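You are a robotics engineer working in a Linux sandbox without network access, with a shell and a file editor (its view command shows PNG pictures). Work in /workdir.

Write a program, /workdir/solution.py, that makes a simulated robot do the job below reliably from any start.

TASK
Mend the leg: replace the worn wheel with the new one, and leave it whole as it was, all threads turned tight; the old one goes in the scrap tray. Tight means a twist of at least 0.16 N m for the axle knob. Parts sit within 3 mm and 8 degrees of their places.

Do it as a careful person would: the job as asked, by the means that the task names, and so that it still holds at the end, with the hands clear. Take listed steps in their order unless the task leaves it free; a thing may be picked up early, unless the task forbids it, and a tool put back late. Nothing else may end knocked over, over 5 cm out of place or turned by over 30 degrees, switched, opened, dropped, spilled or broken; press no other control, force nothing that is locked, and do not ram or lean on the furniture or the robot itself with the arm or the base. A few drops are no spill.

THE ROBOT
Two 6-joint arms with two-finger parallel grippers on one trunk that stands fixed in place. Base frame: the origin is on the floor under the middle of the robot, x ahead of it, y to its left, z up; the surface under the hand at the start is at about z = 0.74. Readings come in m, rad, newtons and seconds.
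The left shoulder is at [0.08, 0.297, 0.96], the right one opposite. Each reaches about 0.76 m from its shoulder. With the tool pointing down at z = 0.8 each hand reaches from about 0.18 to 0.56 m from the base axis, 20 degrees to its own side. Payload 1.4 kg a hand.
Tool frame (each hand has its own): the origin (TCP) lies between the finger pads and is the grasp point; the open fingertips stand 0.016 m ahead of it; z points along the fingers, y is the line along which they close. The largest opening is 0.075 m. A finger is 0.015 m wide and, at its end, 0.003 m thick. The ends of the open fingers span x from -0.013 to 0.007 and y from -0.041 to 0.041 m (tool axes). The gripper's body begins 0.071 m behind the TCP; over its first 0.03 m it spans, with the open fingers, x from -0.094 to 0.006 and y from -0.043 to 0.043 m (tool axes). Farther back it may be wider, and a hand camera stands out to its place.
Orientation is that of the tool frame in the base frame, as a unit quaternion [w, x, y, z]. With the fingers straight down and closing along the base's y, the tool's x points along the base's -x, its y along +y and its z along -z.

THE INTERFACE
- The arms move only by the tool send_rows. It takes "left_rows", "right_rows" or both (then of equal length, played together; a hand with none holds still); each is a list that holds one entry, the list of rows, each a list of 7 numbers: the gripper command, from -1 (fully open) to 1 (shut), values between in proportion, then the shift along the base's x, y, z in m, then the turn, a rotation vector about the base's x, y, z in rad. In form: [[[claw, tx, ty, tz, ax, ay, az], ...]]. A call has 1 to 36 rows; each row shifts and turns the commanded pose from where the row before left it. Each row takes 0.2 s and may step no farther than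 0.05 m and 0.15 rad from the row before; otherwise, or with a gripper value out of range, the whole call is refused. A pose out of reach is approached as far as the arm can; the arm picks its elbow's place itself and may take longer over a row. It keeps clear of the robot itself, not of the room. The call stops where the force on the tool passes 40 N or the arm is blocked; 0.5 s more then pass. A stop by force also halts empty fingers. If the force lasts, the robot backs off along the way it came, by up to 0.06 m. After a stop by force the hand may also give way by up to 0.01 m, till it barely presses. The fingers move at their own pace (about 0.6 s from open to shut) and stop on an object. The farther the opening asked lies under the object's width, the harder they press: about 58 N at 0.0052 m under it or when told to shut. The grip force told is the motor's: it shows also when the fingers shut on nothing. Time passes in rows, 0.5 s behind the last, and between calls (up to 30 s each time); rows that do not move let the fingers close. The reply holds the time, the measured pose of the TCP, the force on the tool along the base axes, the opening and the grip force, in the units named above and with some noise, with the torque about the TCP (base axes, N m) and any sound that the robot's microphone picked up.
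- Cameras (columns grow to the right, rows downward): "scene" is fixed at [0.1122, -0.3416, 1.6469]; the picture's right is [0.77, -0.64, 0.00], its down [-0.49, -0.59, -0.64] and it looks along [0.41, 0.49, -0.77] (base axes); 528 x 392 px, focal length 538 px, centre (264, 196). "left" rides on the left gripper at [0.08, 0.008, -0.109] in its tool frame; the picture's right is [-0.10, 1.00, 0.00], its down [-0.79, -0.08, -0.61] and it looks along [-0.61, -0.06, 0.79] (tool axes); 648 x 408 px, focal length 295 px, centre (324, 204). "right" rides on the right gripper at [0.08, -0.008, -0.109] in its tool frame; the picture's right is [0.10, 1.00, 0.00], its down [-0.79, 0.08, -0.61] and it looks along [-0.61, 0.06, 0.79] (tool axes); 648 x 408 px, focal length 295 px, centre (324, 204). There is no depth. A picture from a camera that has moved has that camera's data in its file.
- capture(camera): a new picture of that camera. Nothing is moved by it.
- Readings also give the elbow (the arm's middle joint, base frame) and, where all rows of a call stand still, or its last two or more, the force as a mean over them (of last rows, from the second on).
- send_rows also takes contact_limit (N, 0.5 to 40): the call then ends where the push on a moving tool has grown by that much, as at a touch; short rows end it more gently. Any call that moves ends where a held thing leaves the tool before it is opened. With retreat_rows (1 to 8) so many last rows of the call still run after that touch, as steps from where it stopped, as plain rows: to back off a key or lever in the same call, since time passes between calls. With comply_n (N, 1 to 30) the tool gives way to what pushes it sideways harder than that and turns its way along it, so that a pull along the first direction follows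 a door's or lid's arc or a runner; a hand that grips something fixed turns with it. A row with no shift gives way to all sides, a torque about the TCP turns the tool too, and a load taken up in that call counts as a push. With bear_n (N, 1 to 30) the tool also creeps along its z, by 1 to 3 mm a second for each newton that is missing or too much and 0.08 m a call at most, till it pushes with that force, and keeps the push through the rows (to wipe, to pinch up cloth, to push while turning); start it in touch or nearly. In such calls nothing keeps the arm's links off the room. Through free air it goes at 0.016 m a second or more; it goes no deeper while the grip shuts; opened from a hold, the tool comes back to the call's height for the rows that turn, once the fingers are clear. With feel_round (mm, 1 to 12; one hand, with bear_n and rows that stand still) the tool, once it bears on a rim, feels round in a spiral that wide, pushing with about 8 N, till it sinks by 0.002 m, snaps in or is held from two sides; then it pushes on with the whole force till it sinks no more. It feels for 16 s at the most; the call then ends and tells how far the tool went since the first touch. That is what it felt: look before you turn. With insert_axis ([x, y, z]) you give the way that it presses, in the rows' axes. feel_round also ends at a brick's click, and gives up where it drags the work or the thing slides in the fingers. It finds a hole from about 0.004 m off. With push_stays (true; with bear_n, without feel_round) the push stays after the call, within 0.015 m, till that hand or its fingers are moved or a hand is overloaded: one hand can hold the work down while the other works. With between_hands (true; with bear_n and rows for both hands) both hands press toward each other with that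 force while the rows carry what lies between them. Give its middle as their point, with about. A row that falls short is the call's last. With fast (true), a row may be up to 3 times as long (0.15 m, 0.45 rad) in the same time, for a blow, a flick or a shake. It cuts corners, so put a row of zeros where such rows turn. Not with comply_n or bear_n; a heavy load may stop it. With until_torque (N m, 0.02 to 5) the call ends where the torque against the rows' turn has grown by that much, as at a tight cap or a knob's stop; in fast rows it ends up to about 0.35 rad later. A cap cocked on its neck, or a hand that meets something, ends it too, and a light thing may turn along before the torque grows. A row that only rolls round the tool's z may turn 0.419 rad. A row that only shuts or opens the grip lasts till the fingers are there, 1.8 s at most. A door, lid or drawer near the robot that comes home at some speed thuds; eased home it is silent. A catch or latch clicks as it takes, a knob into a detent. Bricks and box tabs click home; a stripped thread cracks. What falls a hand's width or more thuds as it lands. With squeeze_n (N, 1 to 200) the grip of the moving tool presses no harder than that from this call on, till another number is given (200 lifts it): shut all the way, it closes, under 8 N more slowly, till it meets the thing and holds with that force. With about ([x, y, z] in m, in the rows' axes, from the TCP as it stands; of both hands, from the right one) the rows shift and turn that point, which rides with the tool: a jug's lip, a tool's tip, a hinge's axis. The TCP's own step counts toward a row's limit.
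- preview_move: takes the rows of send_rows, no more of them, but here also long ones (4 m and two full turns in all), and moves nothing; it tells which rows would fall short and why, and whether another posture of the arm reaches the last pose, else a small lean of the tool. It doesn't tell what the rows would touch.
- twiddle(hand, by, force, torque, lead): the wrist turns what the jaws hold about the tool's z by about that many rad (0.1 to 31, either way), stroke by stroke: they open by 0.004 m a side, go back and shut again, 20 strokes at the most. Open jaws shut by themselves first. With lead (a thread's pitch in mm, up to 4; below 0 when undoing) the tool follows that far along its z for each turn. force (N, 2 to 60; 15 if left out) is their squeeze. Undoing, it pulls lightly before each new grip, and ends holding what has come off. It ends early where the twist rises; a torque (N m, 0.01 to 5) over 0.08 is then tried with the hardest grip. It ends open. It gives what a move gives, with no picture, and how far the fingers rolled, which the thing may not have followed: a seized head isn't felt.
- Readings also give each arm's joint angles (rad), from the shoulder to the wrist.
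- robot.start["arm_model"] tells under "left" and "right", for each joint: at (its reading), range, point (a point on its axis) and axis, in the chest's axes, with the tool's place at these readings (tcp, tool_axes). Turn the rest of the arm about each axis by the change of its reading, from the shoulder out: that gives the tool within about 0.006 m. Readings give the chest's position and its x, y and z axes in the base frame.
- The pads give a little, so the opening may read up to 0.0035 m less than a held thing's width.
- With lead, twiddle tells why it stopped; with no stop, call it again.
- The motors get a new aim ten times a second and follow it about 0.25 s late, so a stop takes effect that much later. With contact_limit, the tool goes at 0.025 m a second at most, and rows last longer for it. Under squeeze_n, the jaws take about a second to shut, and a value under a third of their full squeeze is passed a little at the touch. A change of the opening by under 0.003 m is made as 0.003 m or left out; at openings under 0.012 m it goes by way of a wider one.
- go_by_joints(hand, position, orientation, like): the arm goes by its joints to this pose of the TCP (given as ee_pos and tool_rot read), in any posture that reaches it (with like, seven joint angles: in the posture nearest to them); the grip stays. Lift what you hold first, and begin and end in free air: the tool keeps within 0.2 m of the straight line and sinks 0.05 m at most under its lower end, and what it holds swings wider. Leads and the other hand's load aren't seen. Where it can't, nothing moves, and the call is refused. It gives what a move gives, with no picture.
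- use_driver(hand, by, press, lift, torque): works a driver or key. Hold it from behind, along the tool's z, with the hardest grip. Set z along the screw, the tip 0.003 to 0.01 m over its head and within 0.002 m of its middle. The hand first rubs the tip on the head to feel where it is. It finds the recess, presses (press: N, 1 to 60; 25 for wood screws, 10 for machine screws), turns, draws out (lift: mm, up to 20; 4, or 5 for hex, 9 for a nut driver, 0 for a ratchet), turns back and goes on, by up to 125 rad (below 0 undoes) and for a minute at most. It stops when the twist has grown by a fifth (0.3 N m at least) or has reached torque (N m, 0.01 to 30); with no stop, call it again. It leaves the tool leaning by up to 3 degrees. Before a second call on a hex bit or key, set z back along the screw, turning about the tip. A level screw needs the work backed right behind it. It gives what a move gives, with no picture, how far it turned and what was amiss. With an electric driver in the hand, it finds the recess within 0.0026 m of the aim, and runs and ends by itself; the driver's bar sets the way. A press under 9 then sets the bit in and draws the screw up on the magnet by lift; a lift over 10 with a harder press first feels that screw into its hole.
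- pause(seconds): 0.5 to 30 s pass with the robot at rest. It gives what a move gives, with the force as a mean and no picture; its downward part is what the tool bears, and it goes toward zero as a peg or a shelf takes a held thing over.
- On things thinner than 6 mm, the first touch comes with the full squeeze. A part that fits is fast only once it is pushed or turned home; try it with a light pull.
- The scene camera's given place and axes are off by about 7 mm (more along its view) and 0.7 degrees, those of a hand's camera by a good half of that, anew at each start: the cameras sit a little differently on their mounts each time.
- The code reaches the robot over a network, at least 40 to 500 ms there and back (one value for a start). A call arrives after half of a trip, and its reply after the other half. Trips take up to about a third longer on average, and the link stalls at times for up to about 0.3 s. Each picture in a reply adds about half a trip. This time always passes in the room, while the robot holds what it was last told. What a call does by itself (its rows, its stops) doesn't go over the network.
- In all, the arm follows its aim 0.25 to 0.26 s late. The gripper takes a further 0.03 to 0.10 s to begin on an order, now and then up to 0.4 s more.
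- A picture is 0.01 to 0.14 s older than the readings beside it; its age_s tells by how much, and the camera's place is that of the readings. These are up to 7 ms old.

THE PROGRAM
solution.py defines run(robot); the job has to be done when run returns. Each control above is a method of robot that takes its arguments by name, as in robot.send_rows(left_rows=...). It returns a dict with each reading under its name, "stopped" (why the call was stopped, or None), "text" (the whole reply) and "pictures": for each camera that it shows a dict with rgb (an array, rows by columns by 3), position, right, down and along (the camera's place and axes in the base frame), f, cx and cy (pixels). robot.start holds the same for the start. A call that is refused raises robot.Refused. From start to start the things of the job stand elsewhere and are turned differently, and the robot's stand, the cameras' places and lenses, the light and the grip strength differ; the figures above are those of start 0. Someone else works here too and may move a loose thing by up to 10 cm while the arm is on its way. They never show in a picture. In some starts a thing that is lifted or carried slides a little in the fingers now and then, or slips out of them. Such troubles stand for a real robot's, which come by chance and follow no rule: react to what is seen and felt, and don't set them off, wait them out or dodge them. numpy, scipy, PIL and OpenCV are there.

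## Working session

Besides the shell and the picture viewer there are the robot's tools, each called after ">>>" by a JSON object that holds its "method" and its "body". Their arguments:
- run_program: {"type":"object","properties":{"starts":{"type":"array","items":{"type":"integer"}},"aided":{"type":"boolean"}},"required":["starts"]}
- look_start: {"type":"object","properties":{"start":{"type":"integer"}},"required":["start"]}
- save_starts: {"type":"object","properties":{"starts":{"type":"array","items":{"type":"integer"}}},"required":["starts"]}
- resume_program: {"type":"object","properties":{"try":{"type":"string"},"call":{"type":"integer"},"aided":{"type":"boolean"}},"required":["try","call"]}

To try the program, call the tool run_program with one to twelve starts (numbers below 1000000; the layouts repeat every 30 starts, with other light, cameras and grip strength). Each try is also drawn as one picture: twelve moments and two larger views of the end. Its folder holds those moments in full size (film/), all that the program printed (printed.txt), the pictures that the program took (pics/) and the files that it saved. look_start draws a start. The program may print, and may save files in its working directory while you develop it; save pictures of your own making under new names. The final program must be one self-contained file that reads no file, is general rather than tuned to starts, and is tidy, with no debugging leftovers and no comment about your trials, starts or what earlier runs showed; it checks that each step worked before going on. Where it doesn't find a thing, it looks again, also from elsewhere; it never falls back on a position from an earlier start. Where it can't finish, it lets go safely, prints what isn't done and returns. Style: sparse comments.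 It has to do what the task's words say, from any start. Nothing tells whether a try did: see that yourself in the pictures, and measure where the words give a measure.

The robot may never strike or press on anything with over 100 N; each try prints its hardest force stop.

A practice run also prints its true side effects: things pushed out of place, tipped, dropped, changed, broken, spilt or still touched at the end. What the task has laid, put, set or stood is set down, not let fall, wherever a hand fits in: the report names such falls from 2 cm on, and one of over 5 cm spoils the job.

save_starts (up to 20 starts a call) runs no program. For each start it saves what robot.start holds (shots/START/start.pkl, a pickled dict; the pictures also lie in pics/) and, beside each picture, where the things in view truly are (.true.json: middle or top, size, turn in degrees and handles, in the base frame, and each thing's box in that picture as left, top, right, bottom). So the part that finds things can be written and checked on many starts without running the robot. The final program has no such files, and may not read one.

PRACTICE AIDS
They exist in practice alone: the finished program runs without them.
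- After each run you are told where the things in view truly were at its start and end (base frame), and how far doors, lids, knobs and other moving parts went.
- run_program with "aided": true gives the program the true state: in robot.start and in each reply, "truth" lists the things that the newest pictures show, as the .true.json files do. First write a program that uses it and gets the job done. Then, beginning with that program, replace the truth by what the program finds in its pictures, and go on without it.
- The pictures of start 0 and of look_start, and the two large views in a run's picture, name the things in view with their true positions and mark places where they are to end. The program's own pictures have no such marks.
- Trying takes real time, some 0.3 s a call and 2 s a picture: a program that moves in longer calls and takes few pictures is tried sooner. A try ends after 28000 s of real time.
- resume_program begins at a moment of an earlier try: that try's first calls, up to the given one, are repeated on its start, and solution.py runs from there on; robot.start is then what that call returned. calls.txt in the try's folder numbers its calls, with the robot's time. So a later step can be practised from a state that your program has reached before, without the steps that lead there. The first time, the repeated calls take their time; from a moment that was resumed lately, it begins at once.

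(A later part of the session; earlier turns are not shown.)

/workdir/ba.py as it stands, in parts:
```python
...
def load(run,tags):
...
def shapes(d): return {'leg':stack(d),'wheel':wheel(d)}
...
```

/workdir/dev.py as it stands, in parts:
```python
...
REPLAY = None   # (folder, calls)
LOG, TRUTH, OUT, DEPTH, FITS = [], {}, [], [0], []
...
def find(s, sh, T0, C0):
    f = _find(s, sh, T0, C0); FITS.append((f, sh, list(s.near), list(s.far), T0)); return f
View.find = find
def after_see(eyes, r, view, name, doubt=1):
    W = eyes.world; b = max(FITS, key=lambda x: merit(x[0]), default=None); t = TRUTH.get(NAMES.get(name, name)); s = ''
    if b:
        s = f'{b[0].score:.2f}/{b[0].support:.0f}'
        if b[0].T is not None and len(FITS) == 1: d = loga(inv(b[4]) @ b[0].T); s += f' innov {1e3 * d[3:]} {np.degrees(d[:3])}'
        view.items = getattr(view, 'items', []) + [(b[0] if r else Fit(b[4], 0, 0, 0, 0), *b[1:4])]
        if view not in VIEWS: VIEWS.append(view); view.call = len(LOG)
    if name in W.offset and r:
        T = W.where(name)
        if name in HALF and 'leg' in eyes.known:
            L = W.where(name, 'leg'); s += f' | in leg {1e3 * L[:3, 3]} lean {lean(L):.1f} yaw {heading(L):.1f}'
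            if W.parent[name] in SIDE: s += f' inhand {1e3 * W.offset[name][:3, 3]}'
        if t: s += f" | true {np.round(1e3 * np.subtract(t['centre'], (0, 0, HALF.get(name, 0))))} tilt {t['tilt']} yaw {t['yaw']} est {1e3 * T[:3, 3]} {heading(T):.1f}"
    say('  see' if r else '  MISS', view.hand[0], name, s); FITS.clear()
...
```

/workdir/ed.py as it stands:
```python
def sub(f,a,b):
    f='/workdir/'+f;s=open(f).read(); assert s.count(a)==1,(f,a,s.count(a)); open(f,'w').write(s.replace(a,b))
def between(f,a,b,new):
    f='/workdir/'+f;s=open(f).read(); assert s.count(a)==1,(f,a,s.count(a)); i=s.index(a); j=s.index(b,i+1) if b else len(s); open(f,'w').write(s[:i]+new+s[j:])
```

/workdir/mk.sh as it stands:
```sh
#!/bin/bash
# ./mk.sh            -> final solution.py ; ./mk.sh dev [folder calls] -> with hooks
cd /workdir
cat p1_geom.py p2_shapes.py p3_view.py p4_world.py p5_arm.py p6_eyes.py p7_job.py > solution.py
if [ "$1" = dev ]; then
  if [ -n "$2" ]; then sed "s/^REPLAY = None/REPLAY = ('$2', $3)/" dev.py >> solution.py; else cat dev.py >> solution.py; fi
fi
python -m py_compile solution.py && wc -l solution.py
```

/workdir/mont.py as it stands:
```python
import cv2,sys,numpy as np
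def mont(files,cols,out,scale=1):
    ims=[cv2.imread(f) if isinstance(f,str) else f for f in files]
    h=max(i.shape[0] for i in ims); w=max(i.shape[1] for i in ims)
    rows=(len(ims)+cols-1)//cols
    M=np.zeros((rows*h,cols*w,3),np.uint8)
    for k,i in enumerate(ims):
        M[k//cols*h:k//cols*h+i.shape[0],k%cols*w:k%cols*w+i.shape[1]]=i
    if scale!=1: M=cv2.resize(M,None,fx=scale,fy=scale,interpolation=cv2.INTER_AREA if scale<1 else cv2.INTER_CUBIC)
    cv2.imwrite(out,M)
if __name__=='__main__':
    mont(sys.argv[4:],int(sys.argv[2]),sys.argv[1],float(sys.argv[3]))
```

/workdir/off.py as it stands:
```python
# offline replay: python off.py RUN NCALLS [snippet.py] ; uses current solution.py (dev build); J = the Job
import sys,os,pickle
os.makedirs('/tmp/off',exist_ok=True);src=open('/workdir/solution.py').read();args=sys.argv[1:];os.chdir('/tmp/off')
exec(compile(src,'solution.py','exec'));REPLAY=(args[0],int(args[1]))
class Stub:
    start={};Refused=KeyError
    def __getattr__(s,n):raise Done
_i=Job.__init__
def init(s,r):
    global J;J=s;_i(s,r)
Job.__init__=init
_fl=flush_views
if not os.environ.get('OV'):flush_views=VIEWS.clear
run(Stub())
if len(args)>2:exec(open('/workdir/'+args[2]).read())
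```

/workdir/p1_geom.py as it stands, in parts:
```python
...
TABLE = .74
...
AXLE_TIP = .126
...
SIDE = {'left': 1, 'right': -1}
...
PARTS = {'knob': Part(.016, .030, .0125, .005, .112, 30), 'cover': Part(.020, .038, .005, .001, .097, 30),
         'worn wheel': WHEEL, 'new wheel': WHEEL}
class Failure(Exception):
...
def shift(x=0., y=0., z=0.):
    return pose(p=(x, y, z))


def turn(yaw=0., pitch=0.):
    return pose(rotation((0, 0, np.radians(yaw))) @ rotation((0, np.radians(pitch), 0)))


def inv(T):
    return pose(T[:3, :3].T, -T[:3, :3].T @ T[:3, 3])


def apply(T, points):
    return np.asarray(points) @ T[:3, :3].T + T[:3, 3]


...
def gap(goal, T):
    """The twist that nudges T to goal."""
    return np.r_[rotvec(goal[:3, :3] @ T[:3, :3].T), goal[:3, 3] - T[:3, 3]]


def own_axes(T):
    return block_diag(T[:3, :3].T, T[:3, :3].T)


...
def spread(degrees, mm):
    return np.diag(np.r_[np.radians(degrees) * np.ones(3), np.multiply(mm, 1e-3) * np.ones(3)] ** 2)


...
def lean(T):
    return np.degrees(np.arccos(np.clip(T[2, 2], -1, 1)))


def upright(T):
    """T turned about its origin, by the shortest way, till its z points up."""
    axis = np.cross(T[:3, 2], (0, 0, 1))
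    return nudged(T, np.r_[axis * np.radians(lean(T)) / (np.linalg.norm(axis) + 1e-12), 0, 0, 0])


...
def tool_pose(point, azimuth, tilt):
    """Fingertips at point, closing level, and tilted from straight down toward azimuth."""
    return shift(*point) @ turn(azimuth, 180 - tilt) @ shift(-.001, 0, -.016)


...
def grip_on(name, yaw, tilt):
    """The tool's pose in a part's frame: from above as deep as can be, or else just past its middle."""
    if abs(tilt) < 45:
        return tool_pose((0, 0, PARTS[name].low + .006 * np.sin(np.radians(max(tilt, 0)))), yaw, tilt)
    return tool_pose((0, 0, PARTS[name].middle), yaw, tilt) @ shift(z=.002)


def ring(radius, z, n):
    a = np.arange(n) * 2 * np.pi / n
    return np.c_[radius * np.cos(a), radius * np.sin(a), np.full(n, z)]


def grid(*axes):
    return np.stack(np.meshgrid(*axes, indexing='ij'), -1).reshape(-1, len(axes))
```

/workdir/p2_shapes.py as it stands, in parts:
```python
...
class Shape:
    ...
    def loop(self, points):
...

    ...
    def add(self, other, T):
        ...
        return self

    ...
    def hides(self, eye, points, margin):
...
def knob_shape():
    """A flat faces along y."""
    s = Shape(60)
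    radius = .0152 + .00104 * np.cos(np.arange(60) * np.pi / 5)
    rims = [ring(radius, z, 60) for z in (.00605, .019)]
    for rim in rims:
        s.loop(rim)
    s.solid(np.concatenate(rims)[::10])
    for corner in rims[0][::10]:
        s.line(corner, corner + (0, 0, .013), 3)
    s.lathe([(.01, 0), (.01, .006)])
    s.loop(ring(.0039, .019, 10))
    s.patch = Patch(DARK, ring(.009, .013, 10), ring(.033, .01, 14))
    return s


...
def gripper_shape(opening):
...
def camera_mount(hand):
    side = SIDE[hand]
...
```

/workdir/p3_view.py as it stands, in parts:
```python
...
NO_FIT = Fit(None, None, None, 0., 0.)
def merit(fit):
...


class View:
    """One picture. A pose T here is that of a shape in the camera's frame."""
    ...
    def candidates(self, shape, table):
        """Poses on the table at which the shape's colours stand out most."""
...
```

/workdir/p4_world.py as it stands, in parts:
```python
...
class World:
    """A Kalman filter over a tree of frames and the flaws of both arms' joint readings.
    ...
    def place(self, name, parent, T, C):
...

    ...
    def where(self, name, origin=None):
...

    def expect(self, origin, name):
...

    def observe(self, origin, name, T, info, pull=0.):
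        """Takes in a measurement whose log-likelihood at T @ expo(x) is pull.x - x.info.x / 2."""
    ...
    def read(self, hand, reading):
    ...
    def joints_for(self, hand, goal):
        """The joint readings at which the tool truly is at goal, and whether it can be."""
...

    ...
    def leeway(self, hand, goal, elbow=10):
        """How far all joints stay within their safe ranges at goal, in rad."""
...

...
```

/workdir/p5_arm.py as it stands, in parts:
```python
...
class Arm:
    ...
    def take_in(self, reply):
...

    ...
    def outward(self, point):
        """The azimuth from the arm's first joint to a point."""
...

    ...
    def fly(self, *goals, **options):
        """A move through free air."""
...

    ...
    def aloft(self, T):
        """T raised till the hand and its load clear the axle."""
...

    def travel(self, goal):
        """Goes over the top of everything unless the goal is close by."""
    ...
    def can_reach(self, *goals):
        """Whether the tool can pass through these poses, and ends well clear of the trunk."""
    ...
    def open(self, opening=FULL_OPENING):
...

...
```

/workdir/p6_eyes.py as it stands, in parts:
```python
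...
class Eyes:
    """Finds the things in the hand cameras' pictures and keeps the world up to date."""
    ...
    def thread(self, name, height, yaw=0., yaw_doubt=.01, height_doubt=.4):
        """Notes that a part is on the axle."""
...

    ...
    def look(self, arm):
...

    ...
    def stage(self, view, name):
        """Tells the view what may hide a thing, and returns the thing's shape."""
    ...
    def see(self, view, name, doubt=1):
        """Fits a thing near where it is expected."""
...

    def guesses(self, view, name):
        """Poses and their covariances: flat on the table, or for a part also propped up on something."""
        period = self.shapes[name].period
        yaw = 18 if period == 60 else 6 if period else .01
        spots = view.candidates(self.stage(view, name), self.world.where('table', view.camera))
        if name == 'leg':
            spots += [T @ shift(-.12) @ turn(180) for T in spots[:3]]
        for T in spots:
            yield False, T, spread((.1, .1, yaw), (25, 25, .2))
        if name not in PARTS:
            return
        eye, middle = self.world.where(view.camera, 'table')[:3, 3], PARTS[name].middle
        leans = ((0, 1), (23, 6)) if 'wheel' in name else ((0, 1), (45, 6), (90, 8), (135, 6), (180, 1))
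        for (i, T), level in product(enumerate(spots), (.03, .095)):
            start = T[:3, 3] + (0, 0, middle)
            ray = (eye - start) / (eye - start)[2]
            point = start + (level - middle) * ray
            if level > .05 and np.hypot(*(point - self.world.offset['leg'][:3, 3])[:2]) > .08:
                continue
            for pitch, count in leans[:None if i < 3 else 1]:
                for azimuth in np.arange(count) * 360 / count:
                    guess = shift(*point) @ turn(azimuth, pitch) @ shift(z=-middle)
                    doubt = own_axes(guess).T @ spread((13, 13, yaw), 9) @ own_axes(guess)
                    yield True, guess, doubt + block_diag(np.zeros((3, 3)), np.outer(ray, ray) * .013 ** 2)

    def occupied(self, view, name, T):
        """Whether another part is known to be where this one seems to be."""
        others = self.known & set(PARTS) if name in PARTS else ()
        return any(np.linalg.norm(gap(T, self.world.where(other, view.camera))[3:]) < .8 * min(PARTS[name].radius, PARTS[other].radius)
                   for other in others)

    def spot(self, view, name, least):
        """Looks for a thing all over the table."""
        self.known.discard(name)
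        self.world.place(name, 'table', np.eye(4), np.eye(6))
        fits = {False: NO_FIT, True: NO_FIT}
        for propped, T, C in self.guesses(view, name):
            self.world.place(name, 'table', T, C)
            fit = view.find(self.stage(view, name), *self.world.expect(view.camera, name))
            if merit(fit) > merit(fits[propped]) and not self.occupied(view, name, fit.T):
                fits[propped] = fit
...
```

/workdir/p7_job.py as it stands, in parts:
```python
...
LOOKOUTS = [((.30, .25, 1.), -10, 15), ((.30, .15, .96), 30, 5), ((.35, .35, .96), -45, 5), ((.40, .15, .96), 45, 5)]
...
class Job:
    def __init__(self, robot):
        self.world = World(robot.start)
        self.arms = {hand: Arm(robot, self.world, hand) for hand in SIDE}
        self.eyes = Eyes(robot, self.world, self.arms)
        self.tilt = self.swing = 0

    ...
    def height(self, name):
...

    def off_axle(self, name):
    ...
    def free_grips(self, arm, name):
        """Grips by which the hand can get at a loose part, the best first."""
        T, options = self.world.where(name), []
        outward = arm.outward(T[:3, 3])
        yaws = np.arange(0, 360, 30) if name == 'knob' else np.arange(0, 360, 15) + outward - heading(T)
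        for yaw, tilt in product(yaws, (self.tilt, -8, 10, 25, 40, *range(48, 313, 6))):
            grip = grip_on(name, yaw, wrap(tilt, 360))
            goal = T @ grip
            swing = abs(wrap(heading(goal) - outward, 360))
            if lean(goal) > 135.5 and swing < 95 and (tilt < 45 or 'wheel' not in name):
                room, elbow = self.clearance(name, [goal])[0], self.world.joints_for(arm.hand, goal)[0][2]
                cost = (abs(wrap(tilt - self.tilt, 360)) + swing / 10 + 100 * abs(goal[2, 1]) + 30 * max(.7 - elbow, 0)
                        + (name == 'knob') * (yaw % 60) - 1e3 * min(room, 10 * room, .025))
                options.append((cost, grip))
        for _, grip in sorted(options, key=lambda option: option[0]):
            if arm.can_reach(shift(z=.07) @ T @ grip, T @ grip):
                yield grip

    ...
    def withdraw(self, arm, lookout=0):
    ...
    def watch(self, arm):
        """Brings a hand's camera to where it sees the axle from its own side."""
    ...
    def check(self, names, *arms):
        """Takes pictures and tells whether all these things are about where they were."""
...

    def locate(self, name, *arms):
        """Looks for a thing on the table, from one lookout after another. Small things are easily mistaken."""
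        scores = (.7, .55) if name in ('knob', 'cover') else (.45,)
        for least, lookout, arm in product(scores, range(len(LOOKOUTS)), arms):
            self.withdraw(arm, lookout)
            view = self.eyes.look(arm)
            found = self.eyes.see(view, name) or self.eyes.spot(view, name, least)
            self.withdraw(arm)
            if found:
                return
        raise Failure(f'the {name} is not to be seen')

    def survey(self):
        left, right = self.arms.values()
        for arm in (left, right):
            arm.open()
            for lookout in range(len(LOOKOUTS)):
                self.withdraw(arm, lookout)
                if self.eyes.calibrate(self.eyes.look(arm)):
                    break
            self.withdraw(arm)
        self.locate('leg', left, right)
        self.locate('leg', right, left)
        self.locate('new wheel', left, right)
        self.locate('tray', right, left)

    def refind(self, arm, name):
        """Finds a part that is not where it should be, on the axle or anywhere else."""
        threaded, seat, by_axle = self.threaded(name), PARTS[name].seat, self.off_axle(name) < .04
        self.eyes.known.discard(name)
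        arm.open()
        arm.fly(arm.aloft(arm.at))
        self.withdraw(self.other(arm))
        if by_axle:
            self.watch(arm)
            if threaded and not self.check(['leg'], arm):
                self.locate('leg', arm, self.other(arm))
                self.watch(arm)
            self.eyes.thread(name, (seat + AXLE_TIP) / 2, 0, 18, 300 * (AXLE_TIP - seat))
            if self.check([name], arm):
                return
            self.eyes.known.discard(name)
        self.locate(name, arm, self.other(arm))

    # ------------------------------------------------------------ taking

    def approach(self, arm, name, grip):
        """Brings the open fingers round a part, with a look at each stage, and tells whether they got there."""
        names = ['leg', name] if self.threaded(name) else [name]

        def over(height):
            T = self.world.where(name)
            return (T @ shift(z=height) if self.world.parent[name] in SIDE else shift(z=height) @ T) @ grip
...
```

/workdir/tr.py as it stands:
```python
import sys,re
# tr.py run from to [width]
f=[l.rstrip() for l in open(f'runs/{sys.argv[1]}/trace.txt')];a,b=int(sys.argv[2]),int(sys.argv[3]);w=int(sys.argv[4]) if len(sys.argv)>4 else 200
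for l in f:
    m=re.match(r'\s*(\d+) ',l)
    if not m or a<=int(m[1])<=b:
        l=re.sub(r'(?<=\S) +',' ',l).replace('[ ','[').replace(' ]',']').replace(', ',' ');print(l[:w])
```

View /tmp/m.jpg

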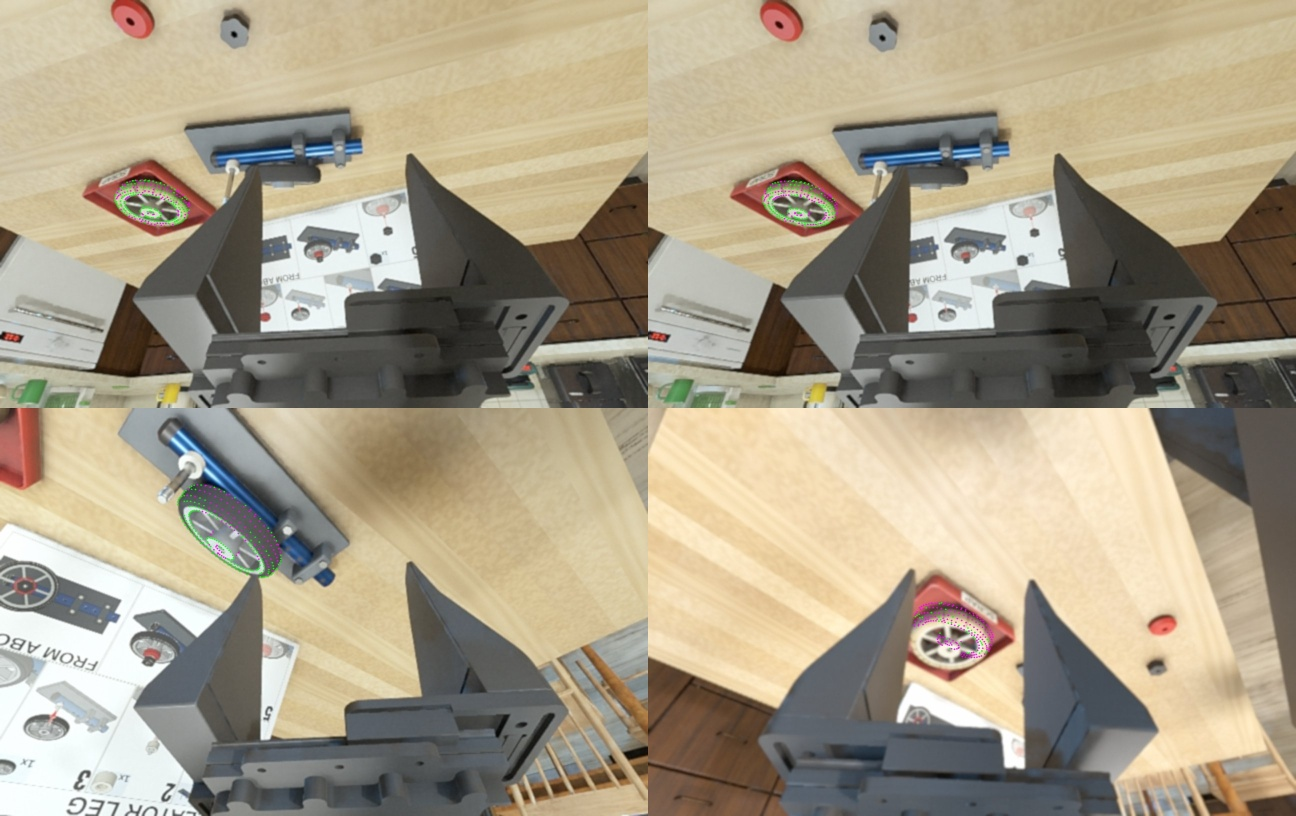

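```bash
cd /workdir && cat > cov.py <<'E'
import pickle,sys
exec(''.join(open(f'/workdir/p{i}').read() for i in ('1_geom.py','2_shapes.py','3_view.py','4_world.py')))
st=pickle.load(open('/workdir/shots/0/start.pkl','rb'));W=World(st)
for h,s in SIDE.items(): W.joints[h]=W.joints_for(h,tool_pose((.3,.25*s,1.),-10*s,15))[0]
L=eval(sys.argv[1]);xs=np.arange(.66,.19,-.04);ys=np.arange(.52,-.53,-.04);G=gripper_shape(.075)
P=grid(xs,ys,[.748]);rows=[]
for (x,y,z),az,tilt in L:
    T=tool_pose((x,y,z),az,tilt);C=T@camera_mount('left');Q=apply(inv(C),P);uv=295*Q[:,:2]/Q[:,2:]+(324,204)
    ok=(Q[:,2]>0)&((uv>20)&(uv<(628,388))).all(1)&~G.hides(camera_mount('left')[:3,3],apply(inv(T),P),.003)
    inc=np.degrees(np.arccos((C[2,3]-.748)/np.linalg.norm(P-C[:3,3],axis=1)))
    rows.append(np.where(ok,np.where(inc<45,'#','+'),'.').reshape(len(xs),-1));print((x,y,z),az,tilt,'leeway',round(np.degrees(W.leeway('left',T))))
for i,x in enumerate(xs): print('%.2f'%x,'  '.join(''.join(r[i]) for r in rows))
print('    ','  '.join([''.join('0' if abs(y)<.01 else '|' if abs(abs(y)-.4)<.01 or abs(abs(y)-.2)<.01 else ' ' for y in ys)]*len(rows)))
E
python cov.py "[((.30, .25, 1.), -10, 15), ((.30, .15, .96), 30, 5), ((.35, .35, .96), -45, 5), ((.40, .15, .96), 45, 5)]"; python cov.py "[((.27, .28, .96), 0, 0), ((.30, .25, .94), 60, 0), ((.42, .28, .98), -20, 15), ((.45, .25, .96), -70, 5),((.3, .1, .96), -50, 0)]"
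```

```text
(0.3, 0.25, 1.0) -10 15 leeway 13
(0.3, 0.15, 0.96) 30 5 leeway 10
(0.35, 0.35, 0.96) -45 5 leeway 10
(0.4, 0.15, 0.96) 45 5 leeway 5
0.66 ++++..+++++++......++++++++  ....+++++....+++++.........  +++++....+++...............  .+++++++..##++++...........
0.62 ++++..+++++++....++++++++++  ..+++++++...++++++.........  ++##+...+++++..............  +++++++#..#####+...........
0.58 +++++.++++++...++++++++++++  ...++++++...+++++..........  #####..+++++++.............  .+++++###.######...........
0.54 +++++###++++..++++++++++++.  ...++++++#.##++++..........  #####..#+++++++............  ...++##########............
0.50 ++#########.++++++++++++...  ....++####.####++..........  .########+++++.............  ....##########.............
0.46 +###########+++++++++++....  .....###########+..........  ..########++...............  .....########..............
0.42 #############++++++++......  ......###########..........  ..#########................  +++##.#####................
0.38 ..############++++++.......  ++++#.##########...........  ...######..................  +++#######.................
0.34 ......#########++++........  +++###########.............  ....#######++..............  +++######..................
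0.30 .........######++..........  +++########................  .....######+++++++++.......  +++#####...................
0.26 .............##+...........  +++######..................  ......#####++++++++++++++++  +++####....................
0.22 ...........................  ++#####....................  .......####++++++++++++++++  ..+##......................
        |    |    0    |    |        |    |    0    |    |        |    |    0    |    |        |    |    0    |    |   
(0.27, 0.28, 0.96) 0 0 leeway 8
(0.3, 0.25, 0.94) 60 0 leeway 13
(0.42, 0.28, 0.98) -20 15 leeway 16
(0.45, 0.25, 0.96) -70 5 leeway 2
(0.3, 0.1, 0.96) -50 0 leeway 5
0.66 ...................++++....  ......+++++................  +++++.++++++......+++++++++  .....#####....+++..........  .......+++++...............
0.62 ....++++++........++++.....  ......+++++................  ++#######+++...++++++++++++  .....#####..+++++..........  .......+++++...............
0.58 ....++++++......+++++......  ......+++++................  ###########..++++++++++++++  ......###.##+++++..........  .......#####...++..........
0.54 ....++++++.....+++++.......  .++...######...............  .###########++++++++++++++.  ......#######+++++.........  ......######...+++.........
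0.50 +...######...+++++++.......  ++++..######...............  ...#########++++++++++++...  ......#######+++++.........  ......######..#++++........
0.46 +#..#####...+++++++........  +++##..#####...............  .....########++++++++......  ......#######++++++........  .......####..###+++........
0.42 ###..####..##+++++.........  ++#########................  .......######++++++........  .......######++............  ........#########+++.......
0.38 ####.####.###++++..........  ++########.................  ..........####+++..........  .......####................  ........#########+.........
0.34 ##############+++..........  .########..................  ............##+............  .......######..............  .........########..........
0.30 ##############++...........  ....#####..................  ...........................  ........#####++............  ..........#####............
0.26 ###############............  ...#####...................  ...........................  ........####++++...........  ..........#######..........
0.22 ........######.............  +######....................  ...........................  ........####++++++.........  ...........#######+++......
        |    |    0    |    |        |    |    0    |    |        |    |    0    |    |        |    |    0    |    |        |    |    0    |    |   
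```

```bash
cd /workdir && python - <<'E'
import pickle,cv2,numpy as np
from mont import mont
d=pickle.load(open('runs/028_start36/log.pkl','rb'))['log'];ims=[]
for i in range(370,415):
    n,k,r=d[i]
    if n=='capture':
        print(i+1,k['camera'],[(t['name'],t['centre'],t['tilt']) for t in r['truth'] if 'cover' in t['name']],[t['name'][:6] for t in r['truth']])
        if k['camera']=='right': ims.append(np.ascontiguousarray(r['pictures']['right']['rgb'][:,:,::-1]))
mont(ims[:4],2,'/tmp/m.jpg')
E
python tr.py 028_start36 377 432 150 | grep "MISS r cover 0\|MISS l cover 0\|see"
```

```text
383 right [] []
385 left [] []
389 right [] []
393 left [] []
397 right [] []
401 left [] []
405 right [] []
409 left [] []
412 right [] []
383 MISS r cover 0.63/28
385 MISS l cover 0.49/40
389 MISS r cover 0.61/34
393 MISS l cover 0.40/28
397 MISS r cover 0.62/60
401 MISS l cover 0.57/30
405 MISS r cover 0.56/27
409 MISS l cover 0.49/31
412 see r cover 0.62/29 | in leg [275.4 -108.1 38.5] lean 44.1 yaw 44.0 | true [392. -53. 836.] tilt 0 yaw -52.0 est [493.5 -334. 776.6] -4.5
419 MISS r cover 0.22/23 innov [-6.9 -1.2 3.] [0.2 0.4 0.]
425 MISS r cover 0.60/28
426 see l cover 0.80/27 | in leg [262. -117.2 4.6] lean 179.4 yaw 48.2 | true [392. -53. 836.] tilt 0 yaw -52.0 est [477.7 -330. 742.7] -0.3
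432 MISS r cover 0.00/0
```

View /tmp/m.jpg

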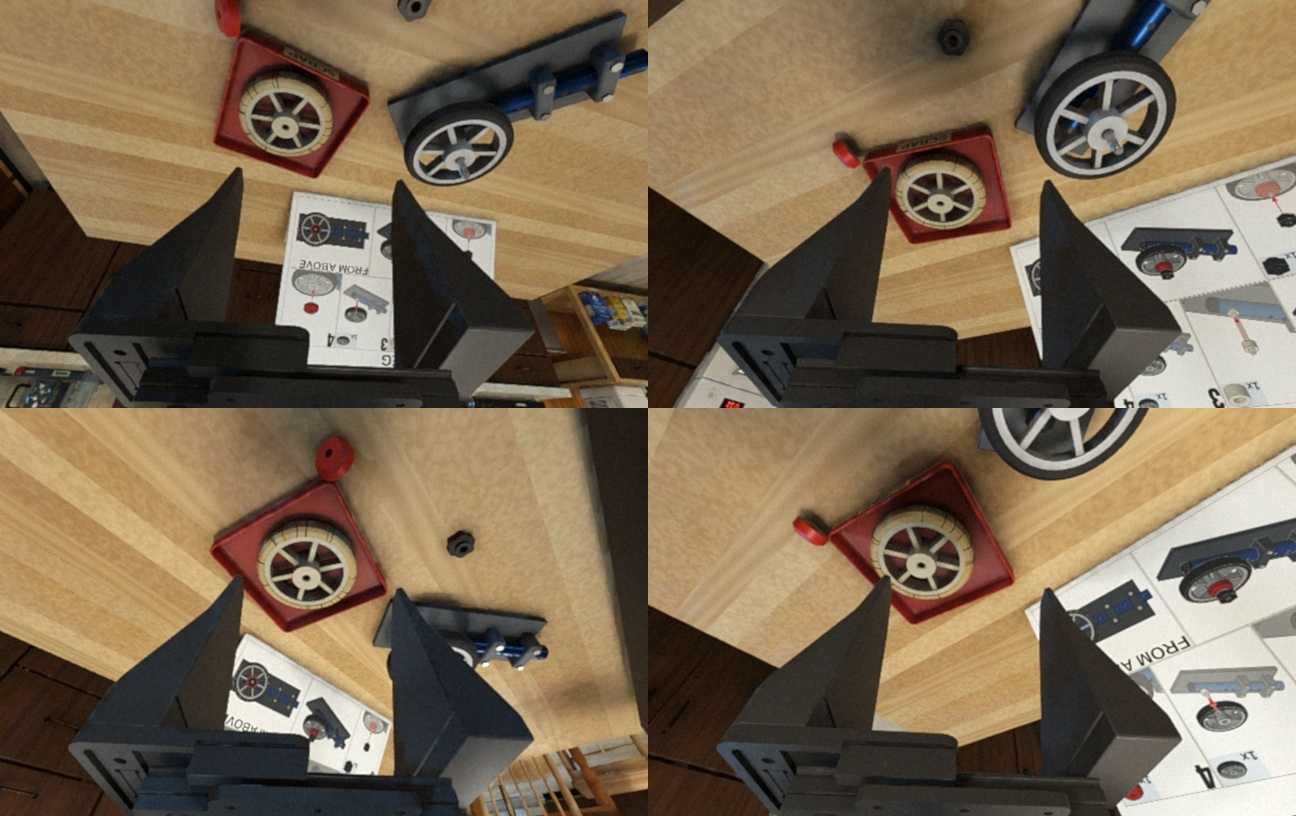

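```bash
cd /workdir && python - <<'E'
from ed import *
sub('p2_shapes.py','''    s.loop(ring(.0039, .019, 10))
''','''    s.loop(ring(.01, 0, 24))
    s.loop(ring(.0039, 0, 10))
    s.loop(ring(.0039, .019, 10))
''')
sub('p1_geom.py','''    """The tool's pose in a part's frame: from above as deep as can be, or else just past its middle."""
    if abs(tilt) < 45:
''','''    """The tool's pose in a part's frame: from above as deep as can be, or else just past its middle."""
    if abs(tilt) < 45 or 'wheel' in name:
''')
between('p6_eyes.py','    def guesses(self, view, name):',None,'''    def guesses(self, view, name):
        """Poses and their covariances: flat on the table, or for a part also free to lie any way at any height."""
        period = self.shapes[name].period
        yaw = 18 if period == 60 else 6 if period else .01
        spots = view.candidates(self.stage(view, name), self.world.where('table', view.camera))
        if name == 'leg':
            spots += [T @ shift(-.12) @ turn(180) for T in spots[:3]]
        # Only its height tells an upright knob from an overturned one.
        for T in spots if name != 'knob' else ():
            yield False, T, spread((.1, .1, yaw), (25, 25, .2))
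        if name not in PARTS:
            return
        eye, middle = self.world.where(view.camera, 'table')[:3, 3], PARTS[name].middle
        leans = ((0, 1), (23, 6), (46, 8)) if 'wheel' in name else ((0, 1), (180, 1), (45, 6), (90, 8), (135, 6))
        for (i, T), level in product(enumerate(spots), (.025, .095)):
            start = T[:3, 3] + (0, 0, middle)
            ray = (eye - start) / (eye - start)[2]
            point = start + (level - middle) * ray
            if level > .05 and np.hypot(*(point - self.world.offset['leg'][:3, 3])[:2]) > .08:
                continue
            for pitch, count in leans[:None if i < 3 else 2]:
                for azimuth in np.arange(count) * 360 / count:
                    guess = shift(*point) @ turn(azimuth, pitch) @ shift(z=-middle)
                    doubt = own_axes(guess).T @ spread((13, 13, yaw), 9) @ own_axes(guess)
                    yield True, guess, doubt + block_diag(np.zeros((3, 3)), np.outer(ray, ray) * .013 ** 2)

    def odds(self, name, T, free):
        """A weight for a pose in the table's frame: none inside the table or another part, and less in the air."""
        for other in self.known & set(PARTS) if name in PARTS else ():
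            if np.linalg.norm(gap(T, self.world.where(other, 'table'))[3:]) < .8 * min(PARTS[name].radius, PARTS[other].radius):
                return 0
        lowest = apply(T, self.shapes[name].points)[:, 2].min()
        return 1.25 if not free else 0 if lowest < -.004 else 1 if lowest < .004 else .8

    def spot(self, view, name, least=12):
        """Looks for a thing all over the table, and takes the best fit if its merit is high enough."""
        self.known.discard(name)
        self.world.place(name, 'table', np.eye(4), np.eye(6))
        camera, found = self.world.where(view.camera, 'table'), [(0, NO_FIT, False)]
        for free, T, C in self.guesses(view, name):
            self.world.place(name, 'table', T, C)
            fit = view.find(self.stage(view, name), *self.world.expect(view.camera, name))
            if fit.score > .45:
                found.append((merit(fit) * self.odds(name, camera @ fit.T, free), fit, free))
        _, fit, free = max(found, key=lambda entry: entry[0])
        if merit(fit) < least:
            return False
        T, yaw = camera @ fit.T, 90 if self.shapes[name].period else .01
        if free:
            self.world.place(name, 'table', T, own_axes(T).T @ spread((30, 30, yaw), 300) @ own_axes(T))
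        else:
            self.world.place(name, 'table', shift(z=-T[2, 3]) @ upright(T), spread((.1, .1, yaw), (300, 300, .2)))
        self.world.observe(view.camera, name, *fit[:3])
        self.known.add(name)
        return True


''')
between('p7_job.py','    def locate(self, name, *arms):','    def survey','''    def inspect(self, arm, name, point):
        """Looks for a part from close above a point."""
        self.eyes.known.discard(name)
        for tilt in (10, 25, 40, -8):
            goal = arm.aloft(tool_pose((*point[:2], TABLE + .03), arm.outward(point), tilt) @ shift(z=-.12))
            if arm.can_reach(goal):
                arm.travel(goal)
                return self.eyes.spot(self.eyes.look(arm), name, 90 if 'wheel' in name else 24)
        return False

    def locate(self, name, *arms, closely=False):
        """Looks for a thing on the table, from one lookout after another."""
        for turn_, arm in product(range(len(LOOKOUTS)), arms):
            self.withdraw(arm, (turn_ + closely * self.searches) % len(LOOKOUTS))
            view = self.eyes.look(arm)
            found = self.eyes.see(view, name) or self.eyes.spot(view, name)
            if found and closely:
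                found = self.inspect(arm, name, self.world.where(name)[:3, 3])
            self.withdraw(arm)
            if found:
                self.searches += closely * (turn_ + 1)
                return
        raise Failure(f'the {name} is not to be seen')

''')
between('p7_job.py','    def refind(self, arm, name):','    # ------------------------------------------------------------ taking','''    def refind(self, arm, name):
        """Finds a part that is not where it should be, on the axle or anywhere else."""
        parent, point, seat = self.world.parent[name], self.world.where(name)[:3, 3], PARTS[name].seat
        self.eyes.known.discard(name)
        arm.open()
        arm.fly(arm.aloft(arm.at))
        self.withdraw(self.other(arm))
        if self.off_axle(name) < .04:
            self.watch(arm)
            if parent == 'leg' and not self.check(['leg'], arm):
                self.locate('leg', arm, self.other(arm))
                self.watch(arm)
            self.eyes.thread(name, (seat + AXLE_TIP) / 2, 0, 18, 300 * (AXLE_TIP - seat))
            if self.check([name], arm):
                return
        if parent not in SIDE or not self.inspect(arm, name, point):
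            self.eyes.known.discard(name)
            self.locate(name, arm, self.other(arm), closely=True)

''')
sub('p7_job.py','self.tilt = self.swing = 0','self.tilt = self.swing = self.searches = 0')
sub('p7_job.py',"(tilt < 45 or 'wheel' not in name)","(tilt < 75 or 'wheel' not in name)")
s=open('dev.py').read()
s=s.replace("def after_see(eyes, r, view, name, doubt=1):\n    W = eyes.world; b = max(FITS, key=lambda x: merit(x[0]), default=None)","def after_see(eyes, r, view, name, doubt=1):\n    W = eyes.world; b = max([x for x in FITS if not r or len(FITS) < 2 or x[0].T is not None and np.linalg.norm(gap(x[0].T, W.where(name, view.camera))) < .03] or FITS, key=lambda x: merit(x[0]), default=None)")
open('dev.py','w').write(s)
E
cat > sn.py <<'E'
import time,copy
d=pickle.load(open(f'/workdir/runs/{REPLAY[0]}/log.pkl','rb'))['log']
A,B,name=REPLAY[1],int(args[3]),args[4]
J.eyes.known.discard(name);print('replayed',len(LOG))
for i in range(len(LOG),B):
    n,k,r=d[i]
    if n=='send_rows':
        for h in SIDE:
            if h+'_rows' in k: J.arms[h].take_in(r)
    if n=='capture' and i>=A:
        h=k['camera'];v=View(r['pictures'][h]);v.hand,v.camera=h,h+' camera';J.world.read(h,v.place@inv(camera_mount(h)))
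        t0=time.time()
        E=copy.copy(J.eyes);E.world=copy.deepcopy(J.world);E.known=set(J.eyes.known)
        FITS.clear();ok=Eyes.spot.__wrapped__(E,v,name);T=E.world.where(name);C=E.world.where(v.camera,'table')
        F=sorted([(merit(f[0])*E.odds(name,C@f[0].T,True),f[0].score,f[0].support,C@f[0].T) for f in FITS if f[0].T is not None],key=lambda x:-x[0]);U=[]
        for f in F:
            if all(np.linalg.norm(f[3][:3,3]-u[3][:3,3])>.025 or abs(lean(f[3])-lean(u[3]))>30 for u in U): U.append(f)
        print(i+1,h[0],(np.round(1e3*T[:3,3]),round(lean(T))) if ok else 'no',' | '.join(f'{m:.0f} {s:.2f}/{p:.0f} {np.round(1e3*X[:3,3])} l{lean(X):.0f}' for m,s,p,X in U[:3]),'%.0fs'%(time.time()-t0))
E
rm -f extra.py; ./mk.sh dev; (timeout 550 python off.py 028_start36 149 sn.py 186 knob 2>&1 | tail -9 | sed 's/array//;s/\. */ /g' > /tmp/a.txt &  timeout 550 python off.py 026_start40 181 sn.py 245 cover 2>&1 | tail -12 | sed 's/array//' >/tmp/b.txt; wait); cat /tmp/a.txt /tmp/b.txt
```

```text
1585 solution.py
155 r no 10 0 44/29 [ 368 196 47 ] l168 | 7 0 41/22 [405 -86 78 ] l9 | 6 0 34/22 [ 360 208 13 ] l8 3s
156 l (([ 335 , -127 ,  779 ]), 173) 13 0 50/33 [ 336 -130 13 ] l3 | 13 0 58/28 [ 341 -143 15 ] l52 | 8 0 34/29 [ 327 -110 38 ] l94 4s
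159 r (([ 345 , -152 ,  757 ]), 177) 11 0 38/36 [ 328 -150 48 ] l144 | 11 0 44/31 [ 335 -146 11 ] l32 | 10 0 40/32 [371 -75 89 ] l48 12s
166 r (([ 346 , -152 ,  758 ]), 179) 15 0 51/36 [ 336 121 65 ] l175 | 12 0 47/32 [427 -54 79 ] l168 | 12 0 52/28 [426 -58 59 ] l9 9s
169 r (([ 335 ,  132 ,  794 ]), 172) 11 0 40/34 [ 343 161 48 ] l135 | 10 0 41/24 [ 312 96 16 ] l93 | 9 0 57/20 [435 -39 11 ] l8 8s
172 r no 12 0 43/27 [330 -70 24 ] l157 | 9 0 67/17 [ 374 229 15 ] l3 | 8 0 26/31 [ 333 -163 17 ] l84 9s
179 r (([368 , -38 , 838 ]), 165) 11 0 37/31 [ 345 -156 9 ] l44 | 11 0 54/26 [360 -51 78 ] l14 | 10 0 51/24 [365 -5 90 ] l167 9s
182 r (([ 366 , -119 ,  788 ]), 144) 13 0 48/34 [ 352 -164 47 ] l36 | 10 0 32/31 [ 352 -130 9 ] l33 | 7 0 33/28 [ 381 -188 23 ] l90 8s
185 r (([555 , -47 , 765 ]), 163) 9 0 35/32 [ 356 -199 26 ] l87 | 9 0 36/31 [ 356 -141 29 ] l17 | 7 0 55/16 [369 -23 9 ] l19 10s
calls 181 pics 35 misses 3
replayed 181
186 r (([269., -42., 751.]), 180) 13 0.42/30 [273. -57.  14.] l58 | 9 0.40/29 [ 519. -177.   23.] l51 | 9 0.56/20 [ 474. -174.   27.] l113 8s
189 r (([271., -46., 753.]), 179) 12 0.37/40 [265. -63.  28.] l19 | 11 0.45/29 [263. -60.  33.] l158 | 9 0.32/34 [262. -62.  33.] l65 10s
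202 r (([270., -42., 760.]), 167) 11 0.44/32 [406.  -8.  94.] l128 | 11 0.59/23 [ 462.   54.   33.] l55 | 7 0.28/30 [407. -47.  68.] l42 8s
205 r (([270., -41., 761.]), 168) 18 0.47/48 [272. -45.  48.] l0 | 4 0.20/21 [270. -41.   0.] l0 | 3 0.23/16 [288. -34.  44.] l91 3s
208 r (([270., -41., 760.]), 164) 17 0.46/47 [272. -44.  41.] l1 | 3 0.17/18 [270. -40.   0.] l0 | 3 0.19/17 [273. -28.  30.] l103 4s
219 r (([297., -21., 808.]), 109) 17 0.44/47 [287. -39.  72.] l85 | 7 0.35/26 [ 322.   16.   55.] l141 | 6 0.32/23 [ 406.   44.   29.] l171 9s
227 r (([303., -18., 765.]), 122) 14 0.63/27 [ 428.  193.   49.] l177 | 11 0.33/35 [ 314.    3.   20.] l80 | 11 0.34/41 [290. -35.  33.] l107 12s
234 r (([315.,  -8., 752.]), 179) 18 0.67/34 [ 380. -238.   31.] l124 | 15 0.54/35 [300. -37.  40.] l110 | 14 0.40/43 [307. -23.  18.] l14 8s
241 r (([314.,  -6., 761.]), 175) 21 0.69/39 [ 464.   21.   28.] l50 | 19 0.56/34 [ 490.   91.   22.] l130 | 18 0.54/42 [ 421.   11.  100.] l124 10s
244 r (([314.,  -5., 761.]), 170) 10 0.40/26 [ 470.   29.   22.] l130 | 7 0.34/21 [ 455.   54.   23.] l91 | 5 0.38/18 [ 434.   20.   50.] l51 6s
```

```bash
cd /workdir && sed -i "s/;T=E.world.where(name);C=/;T=E.world.where(name);E.known.discard(name);C=/; s/A,B,name=REPLAY\[1\]/A,B,name=int(args[5]) if len(args)>5 else REPLAY[1]/" sn.py; f() { timeout 550 python off.py $1 $2 sn.py $3 "$4" $5 2>&1 | tail -$6 | sed 's/array//;s/\. \+/ /g;s/  */ /g'; }; (f 028_start36 140 410 cover 380 8 > /tmp/a.txt; f 025_start20 160 345 cover 330 4 >> /tmp/a.txt; f 028_start36 140 167 knob 150 4 >> /tmp/a.txt)& (f 028_start30 170 375 "new wheel" 340 10 >/tmp/b.txt;  f 028_start31 200 455 knob 415 10 >>/tmp/b.txt); wait; cat /tmp/a.txt; echo; cat /tmp/b.txt
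```

```text
383 r (([ 495., -331., 774.]), 44) 13 0.60/27 [ 500 -332 30.] l44 | 12 0.44/26 [ 372 -190 16.] l72 | 11 0.45/24 [ 384 -193 22.] l123 9s
385 l (([369., -89., 866.]), 162) 16 0.56/36 [368 -89 126.] l162 | 15 0.58/27 [ 479 -329 13.] l173 | 15 0.47/40 [ 353 -100 117.] l16 10s
389 r (([ 364., -301., 762.]), 124) 23 0.67/35 [ 363 -301 22.] l124 | 11 0.57/24 [ 515 -204 34.] l41 | 9 0.35/25 [ 344 -338 8.] l19 8s
393 l no 0s
397 r (([ 341., -339., 757.]), 61) 38 0.62/61 [ 341 -339 17.] l61 | 26 0.63/41 [ 341 -348 24.] l119 | 15 0.67/27 [ 508 -335 21.] l56 9s
401 l (([ 342., -353., 751.]), 58) 18 0.72/25 [ 341 -332 20.] l56 | 17 0.68/24 [ 341 -344 20.] l149 | 15 0.55/28 [ 341 -352 22.] l106 9s
405 r no 12 0.45/27 [ 342 -338 21.] l168 | 9 0.45/26 [ 712 22 27.] l174 | 9 0.47/19 [ 496 -338 19.] l55 9s
409 l (([698., -37., 772.]), 143) 13 0.39/41 [702 -42 32.] l49 | 12 0.48/31 [700 -38 30.] l143 | 11 0.47/29 [714 -36 26.] l85 6s
334 r (([431., -73., 834.]), 122) 17 0.60/35 [431 -73 94.] l123 | 11 0.50/28 [ 563 -251 53.] l41 | 11 0.54/26 [ 615 -236 27.] l139 8s
337 r (([424., -83., 846.]), 124) 14 0.60/29 [425 -82 105.] l124 | 13 0.48/27 [ 448 -232 20.] l112 | 13 0.49/33 [403 -83 89.] l43 9s
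339 l (([416., -66., 850.]), 159) 14 0.54/32 [416 -66 111.] l159 | 14 0.55/31 [420 -69 102.] l46 | 12 0.44/35 [ 402 -122 100.] l12 10s
343 r (([424., -76., 843.]), 116) 15 0.52/37 [424 -75 102.] l115 | 14 0.57/30 [421 -64 135.] l90 | 12 0.58/27 [ 441 -229 31.] l128 10s
155 r no 10 0.44/29 [ 368 196 47.] l168 | 7 0.41/22 [405 -86 78.] l9 | 6 0.34/22 [ 360 208 13.] l8 3s
156 l (([ 335., -127., 779.]), 173) 14 0.52/34 [ 335 -128 39.] l174 | 13 0.50/33 [ 336 -130 13.] l3 | 13 0.58/28 [ 341 -143 15.] l52 4s
159 r (([ 345., -152., 757.]), 177) 37 0.66/56 [ 345 -152 18.] l177 | 29 0.72/40 [ 346 -152 8.] l29 | 11 0.38/36 [ 328 -150 48.] l144 12s
166 r (([ 346., -152., 758.]), 179) 45 0.63/71 [ 346 -152 18.] l179 | 15 0.51/36 [ 336 121 65.] l175 | 12 0.47/32 [427 -54 79.] l168 9s

343 l (([ 555., -162., 740.]), 0) 66 0.54/122 [ 555 -162 0.] l0 | 20 0.27/75 [ 542 -135 18.] l30 | 19 0.34/57 [ 436 107 44.] l52 17s
348 l (([ 520., 122., 769.]), 37) 31 0.46/66 [ 519 122 29.] l37 | 16 0.30/68 [ 496 150 51.] l23 | 13 0.29/44 [ 513 95 18.] l23 15s
351 l (([ 554., -162., 739.]), 0) 67 0.56/120 [ 553 -161 1.] l0 | 37 0.46/99 [ 538 -144 12.] l4 | 21 0.41/62 [ 438 119 53.] l45 18s
354 l (([ 554., -162., 739.]), 0) 84 0.58/143 [ 554 -161 1.] l0 | 36 0.40/113 [ 521 -127 28.] l3 | 21 0.47/44 [562 99 -0.] l0 18s
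355 r no 38 0.42/115 [ 551 -160 8.] l1 | 10 0.22/55 [ 426 28 103.] l27 | 9 0.18/50 [ 488 106 55.] l73 22s
358 l (([ 556., -166., 740.]), 0) 45 0.56/102 [ 548 -160 7.] l1 | 24 0.48/63 [ 446 130 51.] l49 | 15 0.30/60 [ 469 114 66.] l27 20s
362 r no 6 0.20/40 [ 429 66 59.] l41 | 6 0.20/28 [ 493 109 27.] l36 | 6 0.17/41 [ 433 55 95.] l29 18s
366 l no 19 0.33/58 [ 521 118 16.] l20 | 7 0.20/33 [ 548 101 0.] l0 | 3 0.15/21 [ 295 -515 -3.] l0 15s
370 r (([ 552., -162., 740.]), 0) 63 0.46/136 [ 552 -163 1.] l0 | 28 0.35/97 [ 531 -178 21.] l11 | 19 0.30/78 [ 521 -202 42.] l15 16s
374 l (([ 520., 119., 767.]), 37) 95 0.57/168 [ 520 119 28.] l37 | 22 0.31/88 [ 492 115 68.] l40 | 15 0.25/76 [ 466 115 91.] l30 25s
418 l (([476., -9., 842.]), 175) 11 0.49/28 [477 -10 101.] l175 | 11 0.50/26 [481 -11 73.] l1 | 9 0.51/23 [400 -4 100.] l132 9s
422 r (([435., -55., 826.]), 12) 26 0.62/52 [435 -55 85.] l12 | 23 0.65/45 [ 378 7 86.] l51 | 16 0.59/34 [ 204 -309 39.] l86 11s
426 l no 14 0.43/40 [438 -61 81.] l12 | 9 0.64/18 [ 401 103 34.] l141 | 8 0.33/29 [439 -60 109.] l161 9s
430 r no 8 0.49/20 [471 -68 103.] l133 | 7 0.52/18 [ 548 37 37.] l45 | 7 0.41/21 [480 -61 91.] l100 10s
434 l no 3 0.35/13 [ 212 -185 30.] l82 | 3 0.28/15 [ 182 -187 42.] l122 | 3 0.35/11 [ 363 141 34.] l133 8s
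438 r (([436., -56., 825.]), 12) 38 0.69/69 [436 -56 84.] l12 | 18 0.54/33 [430 -67 16.] l68 | 16 0.57/36 [ 521 30 39.] l122 16s
442 l no 6 0.41/15 [ 459 15 18.] l95 | 6 0.33/22 [ 459 10 86.] l18 | 5 0.26/19 [526 -42 6.] l13 7s
445 r no 9 0.40/28 [403 -41 119.] l130 | 8 0.44/23 [410 -38 85.] l39 | 8 0.36/28 [401 -43 118.] l87 7s
447 l (([478., -9., 841.]), 179) 11 0.50/28 [478 -8 100.] l179 | 10 0.46/26 [480 -9 74.] l7 | 8 0.46/21 [509 -32 44.] l11 8s
451 r (([436., -55., 825.]), 12) 24 0.61/50 [436 -55 84.] l12 | 24 0.66/45 [ 377 9 86.] l49 | 19 0.62/38 [ 204 -311 34.] l85 11s
```

```bash
cd /workdir && python - <<'E'
from ed import *
between('p6_eyes.py',"        camera, found = self.world.where(view.camera, 'table')","        T, yaw = camera @ fit.T","""        camera, best, fit, free = self.world.where(view.camera, 'table'), least, NO_FIT, False
        for loose, T, C in self.guesses(view, name):
            if loose and best > 100 and fit.score > .58:
                break
            self.world.place(name, 'table', T, C)
            found = view.find(self.stage(view, name), *self.world.expect(view.camera, name))
            if found.score > .45 and (worth := merit(found) * self.odds(name, camera @ found.T, loose)) > best:
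                best, fit, free = worth, found, loose
        if fit is NO_FIT:
            return False
""")
sub('p7_job.py',"90 if 'wheel' in name else 24","50 if 'wheel' in name else 24")
between('p7_job.py','    def locate(self, name, *arms, closely=False):','    def survey','''    def locate(self, name, *arms, closely=False):
        """Looks for a thing from one lookout after another. A close search goes on where the last one ended."""
        for lookout, arm in product(np.roll(range(len(LOOKOUTS)), -self.searched * closely), arms):
            self.searched += closely and arm is arms[0]
            self.withdraw(arm, lookout)
            view = self.eyes.look(arm)
            found = self.eyes.see(view, name) or self.eyes.spot(view, name)
            if found and closely:
                found = self.inspect(arm, name, self.world.where(name)[:3, 3])
            self.withdraw(arm)
            if found:
                return
        raise Failure(f'the {name} is not to be seen')

''')
sub('p7_job.py','self.searches = 0','self.searched = 0')
E
cat >> extra_drop.py <<'E'
def screw_down(self, arm): raise Done
Job.screw_down = screw_down
E
cp extra_drop.py extra.py; ./mk.sh dev
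```

```text
1586 solution.py
```

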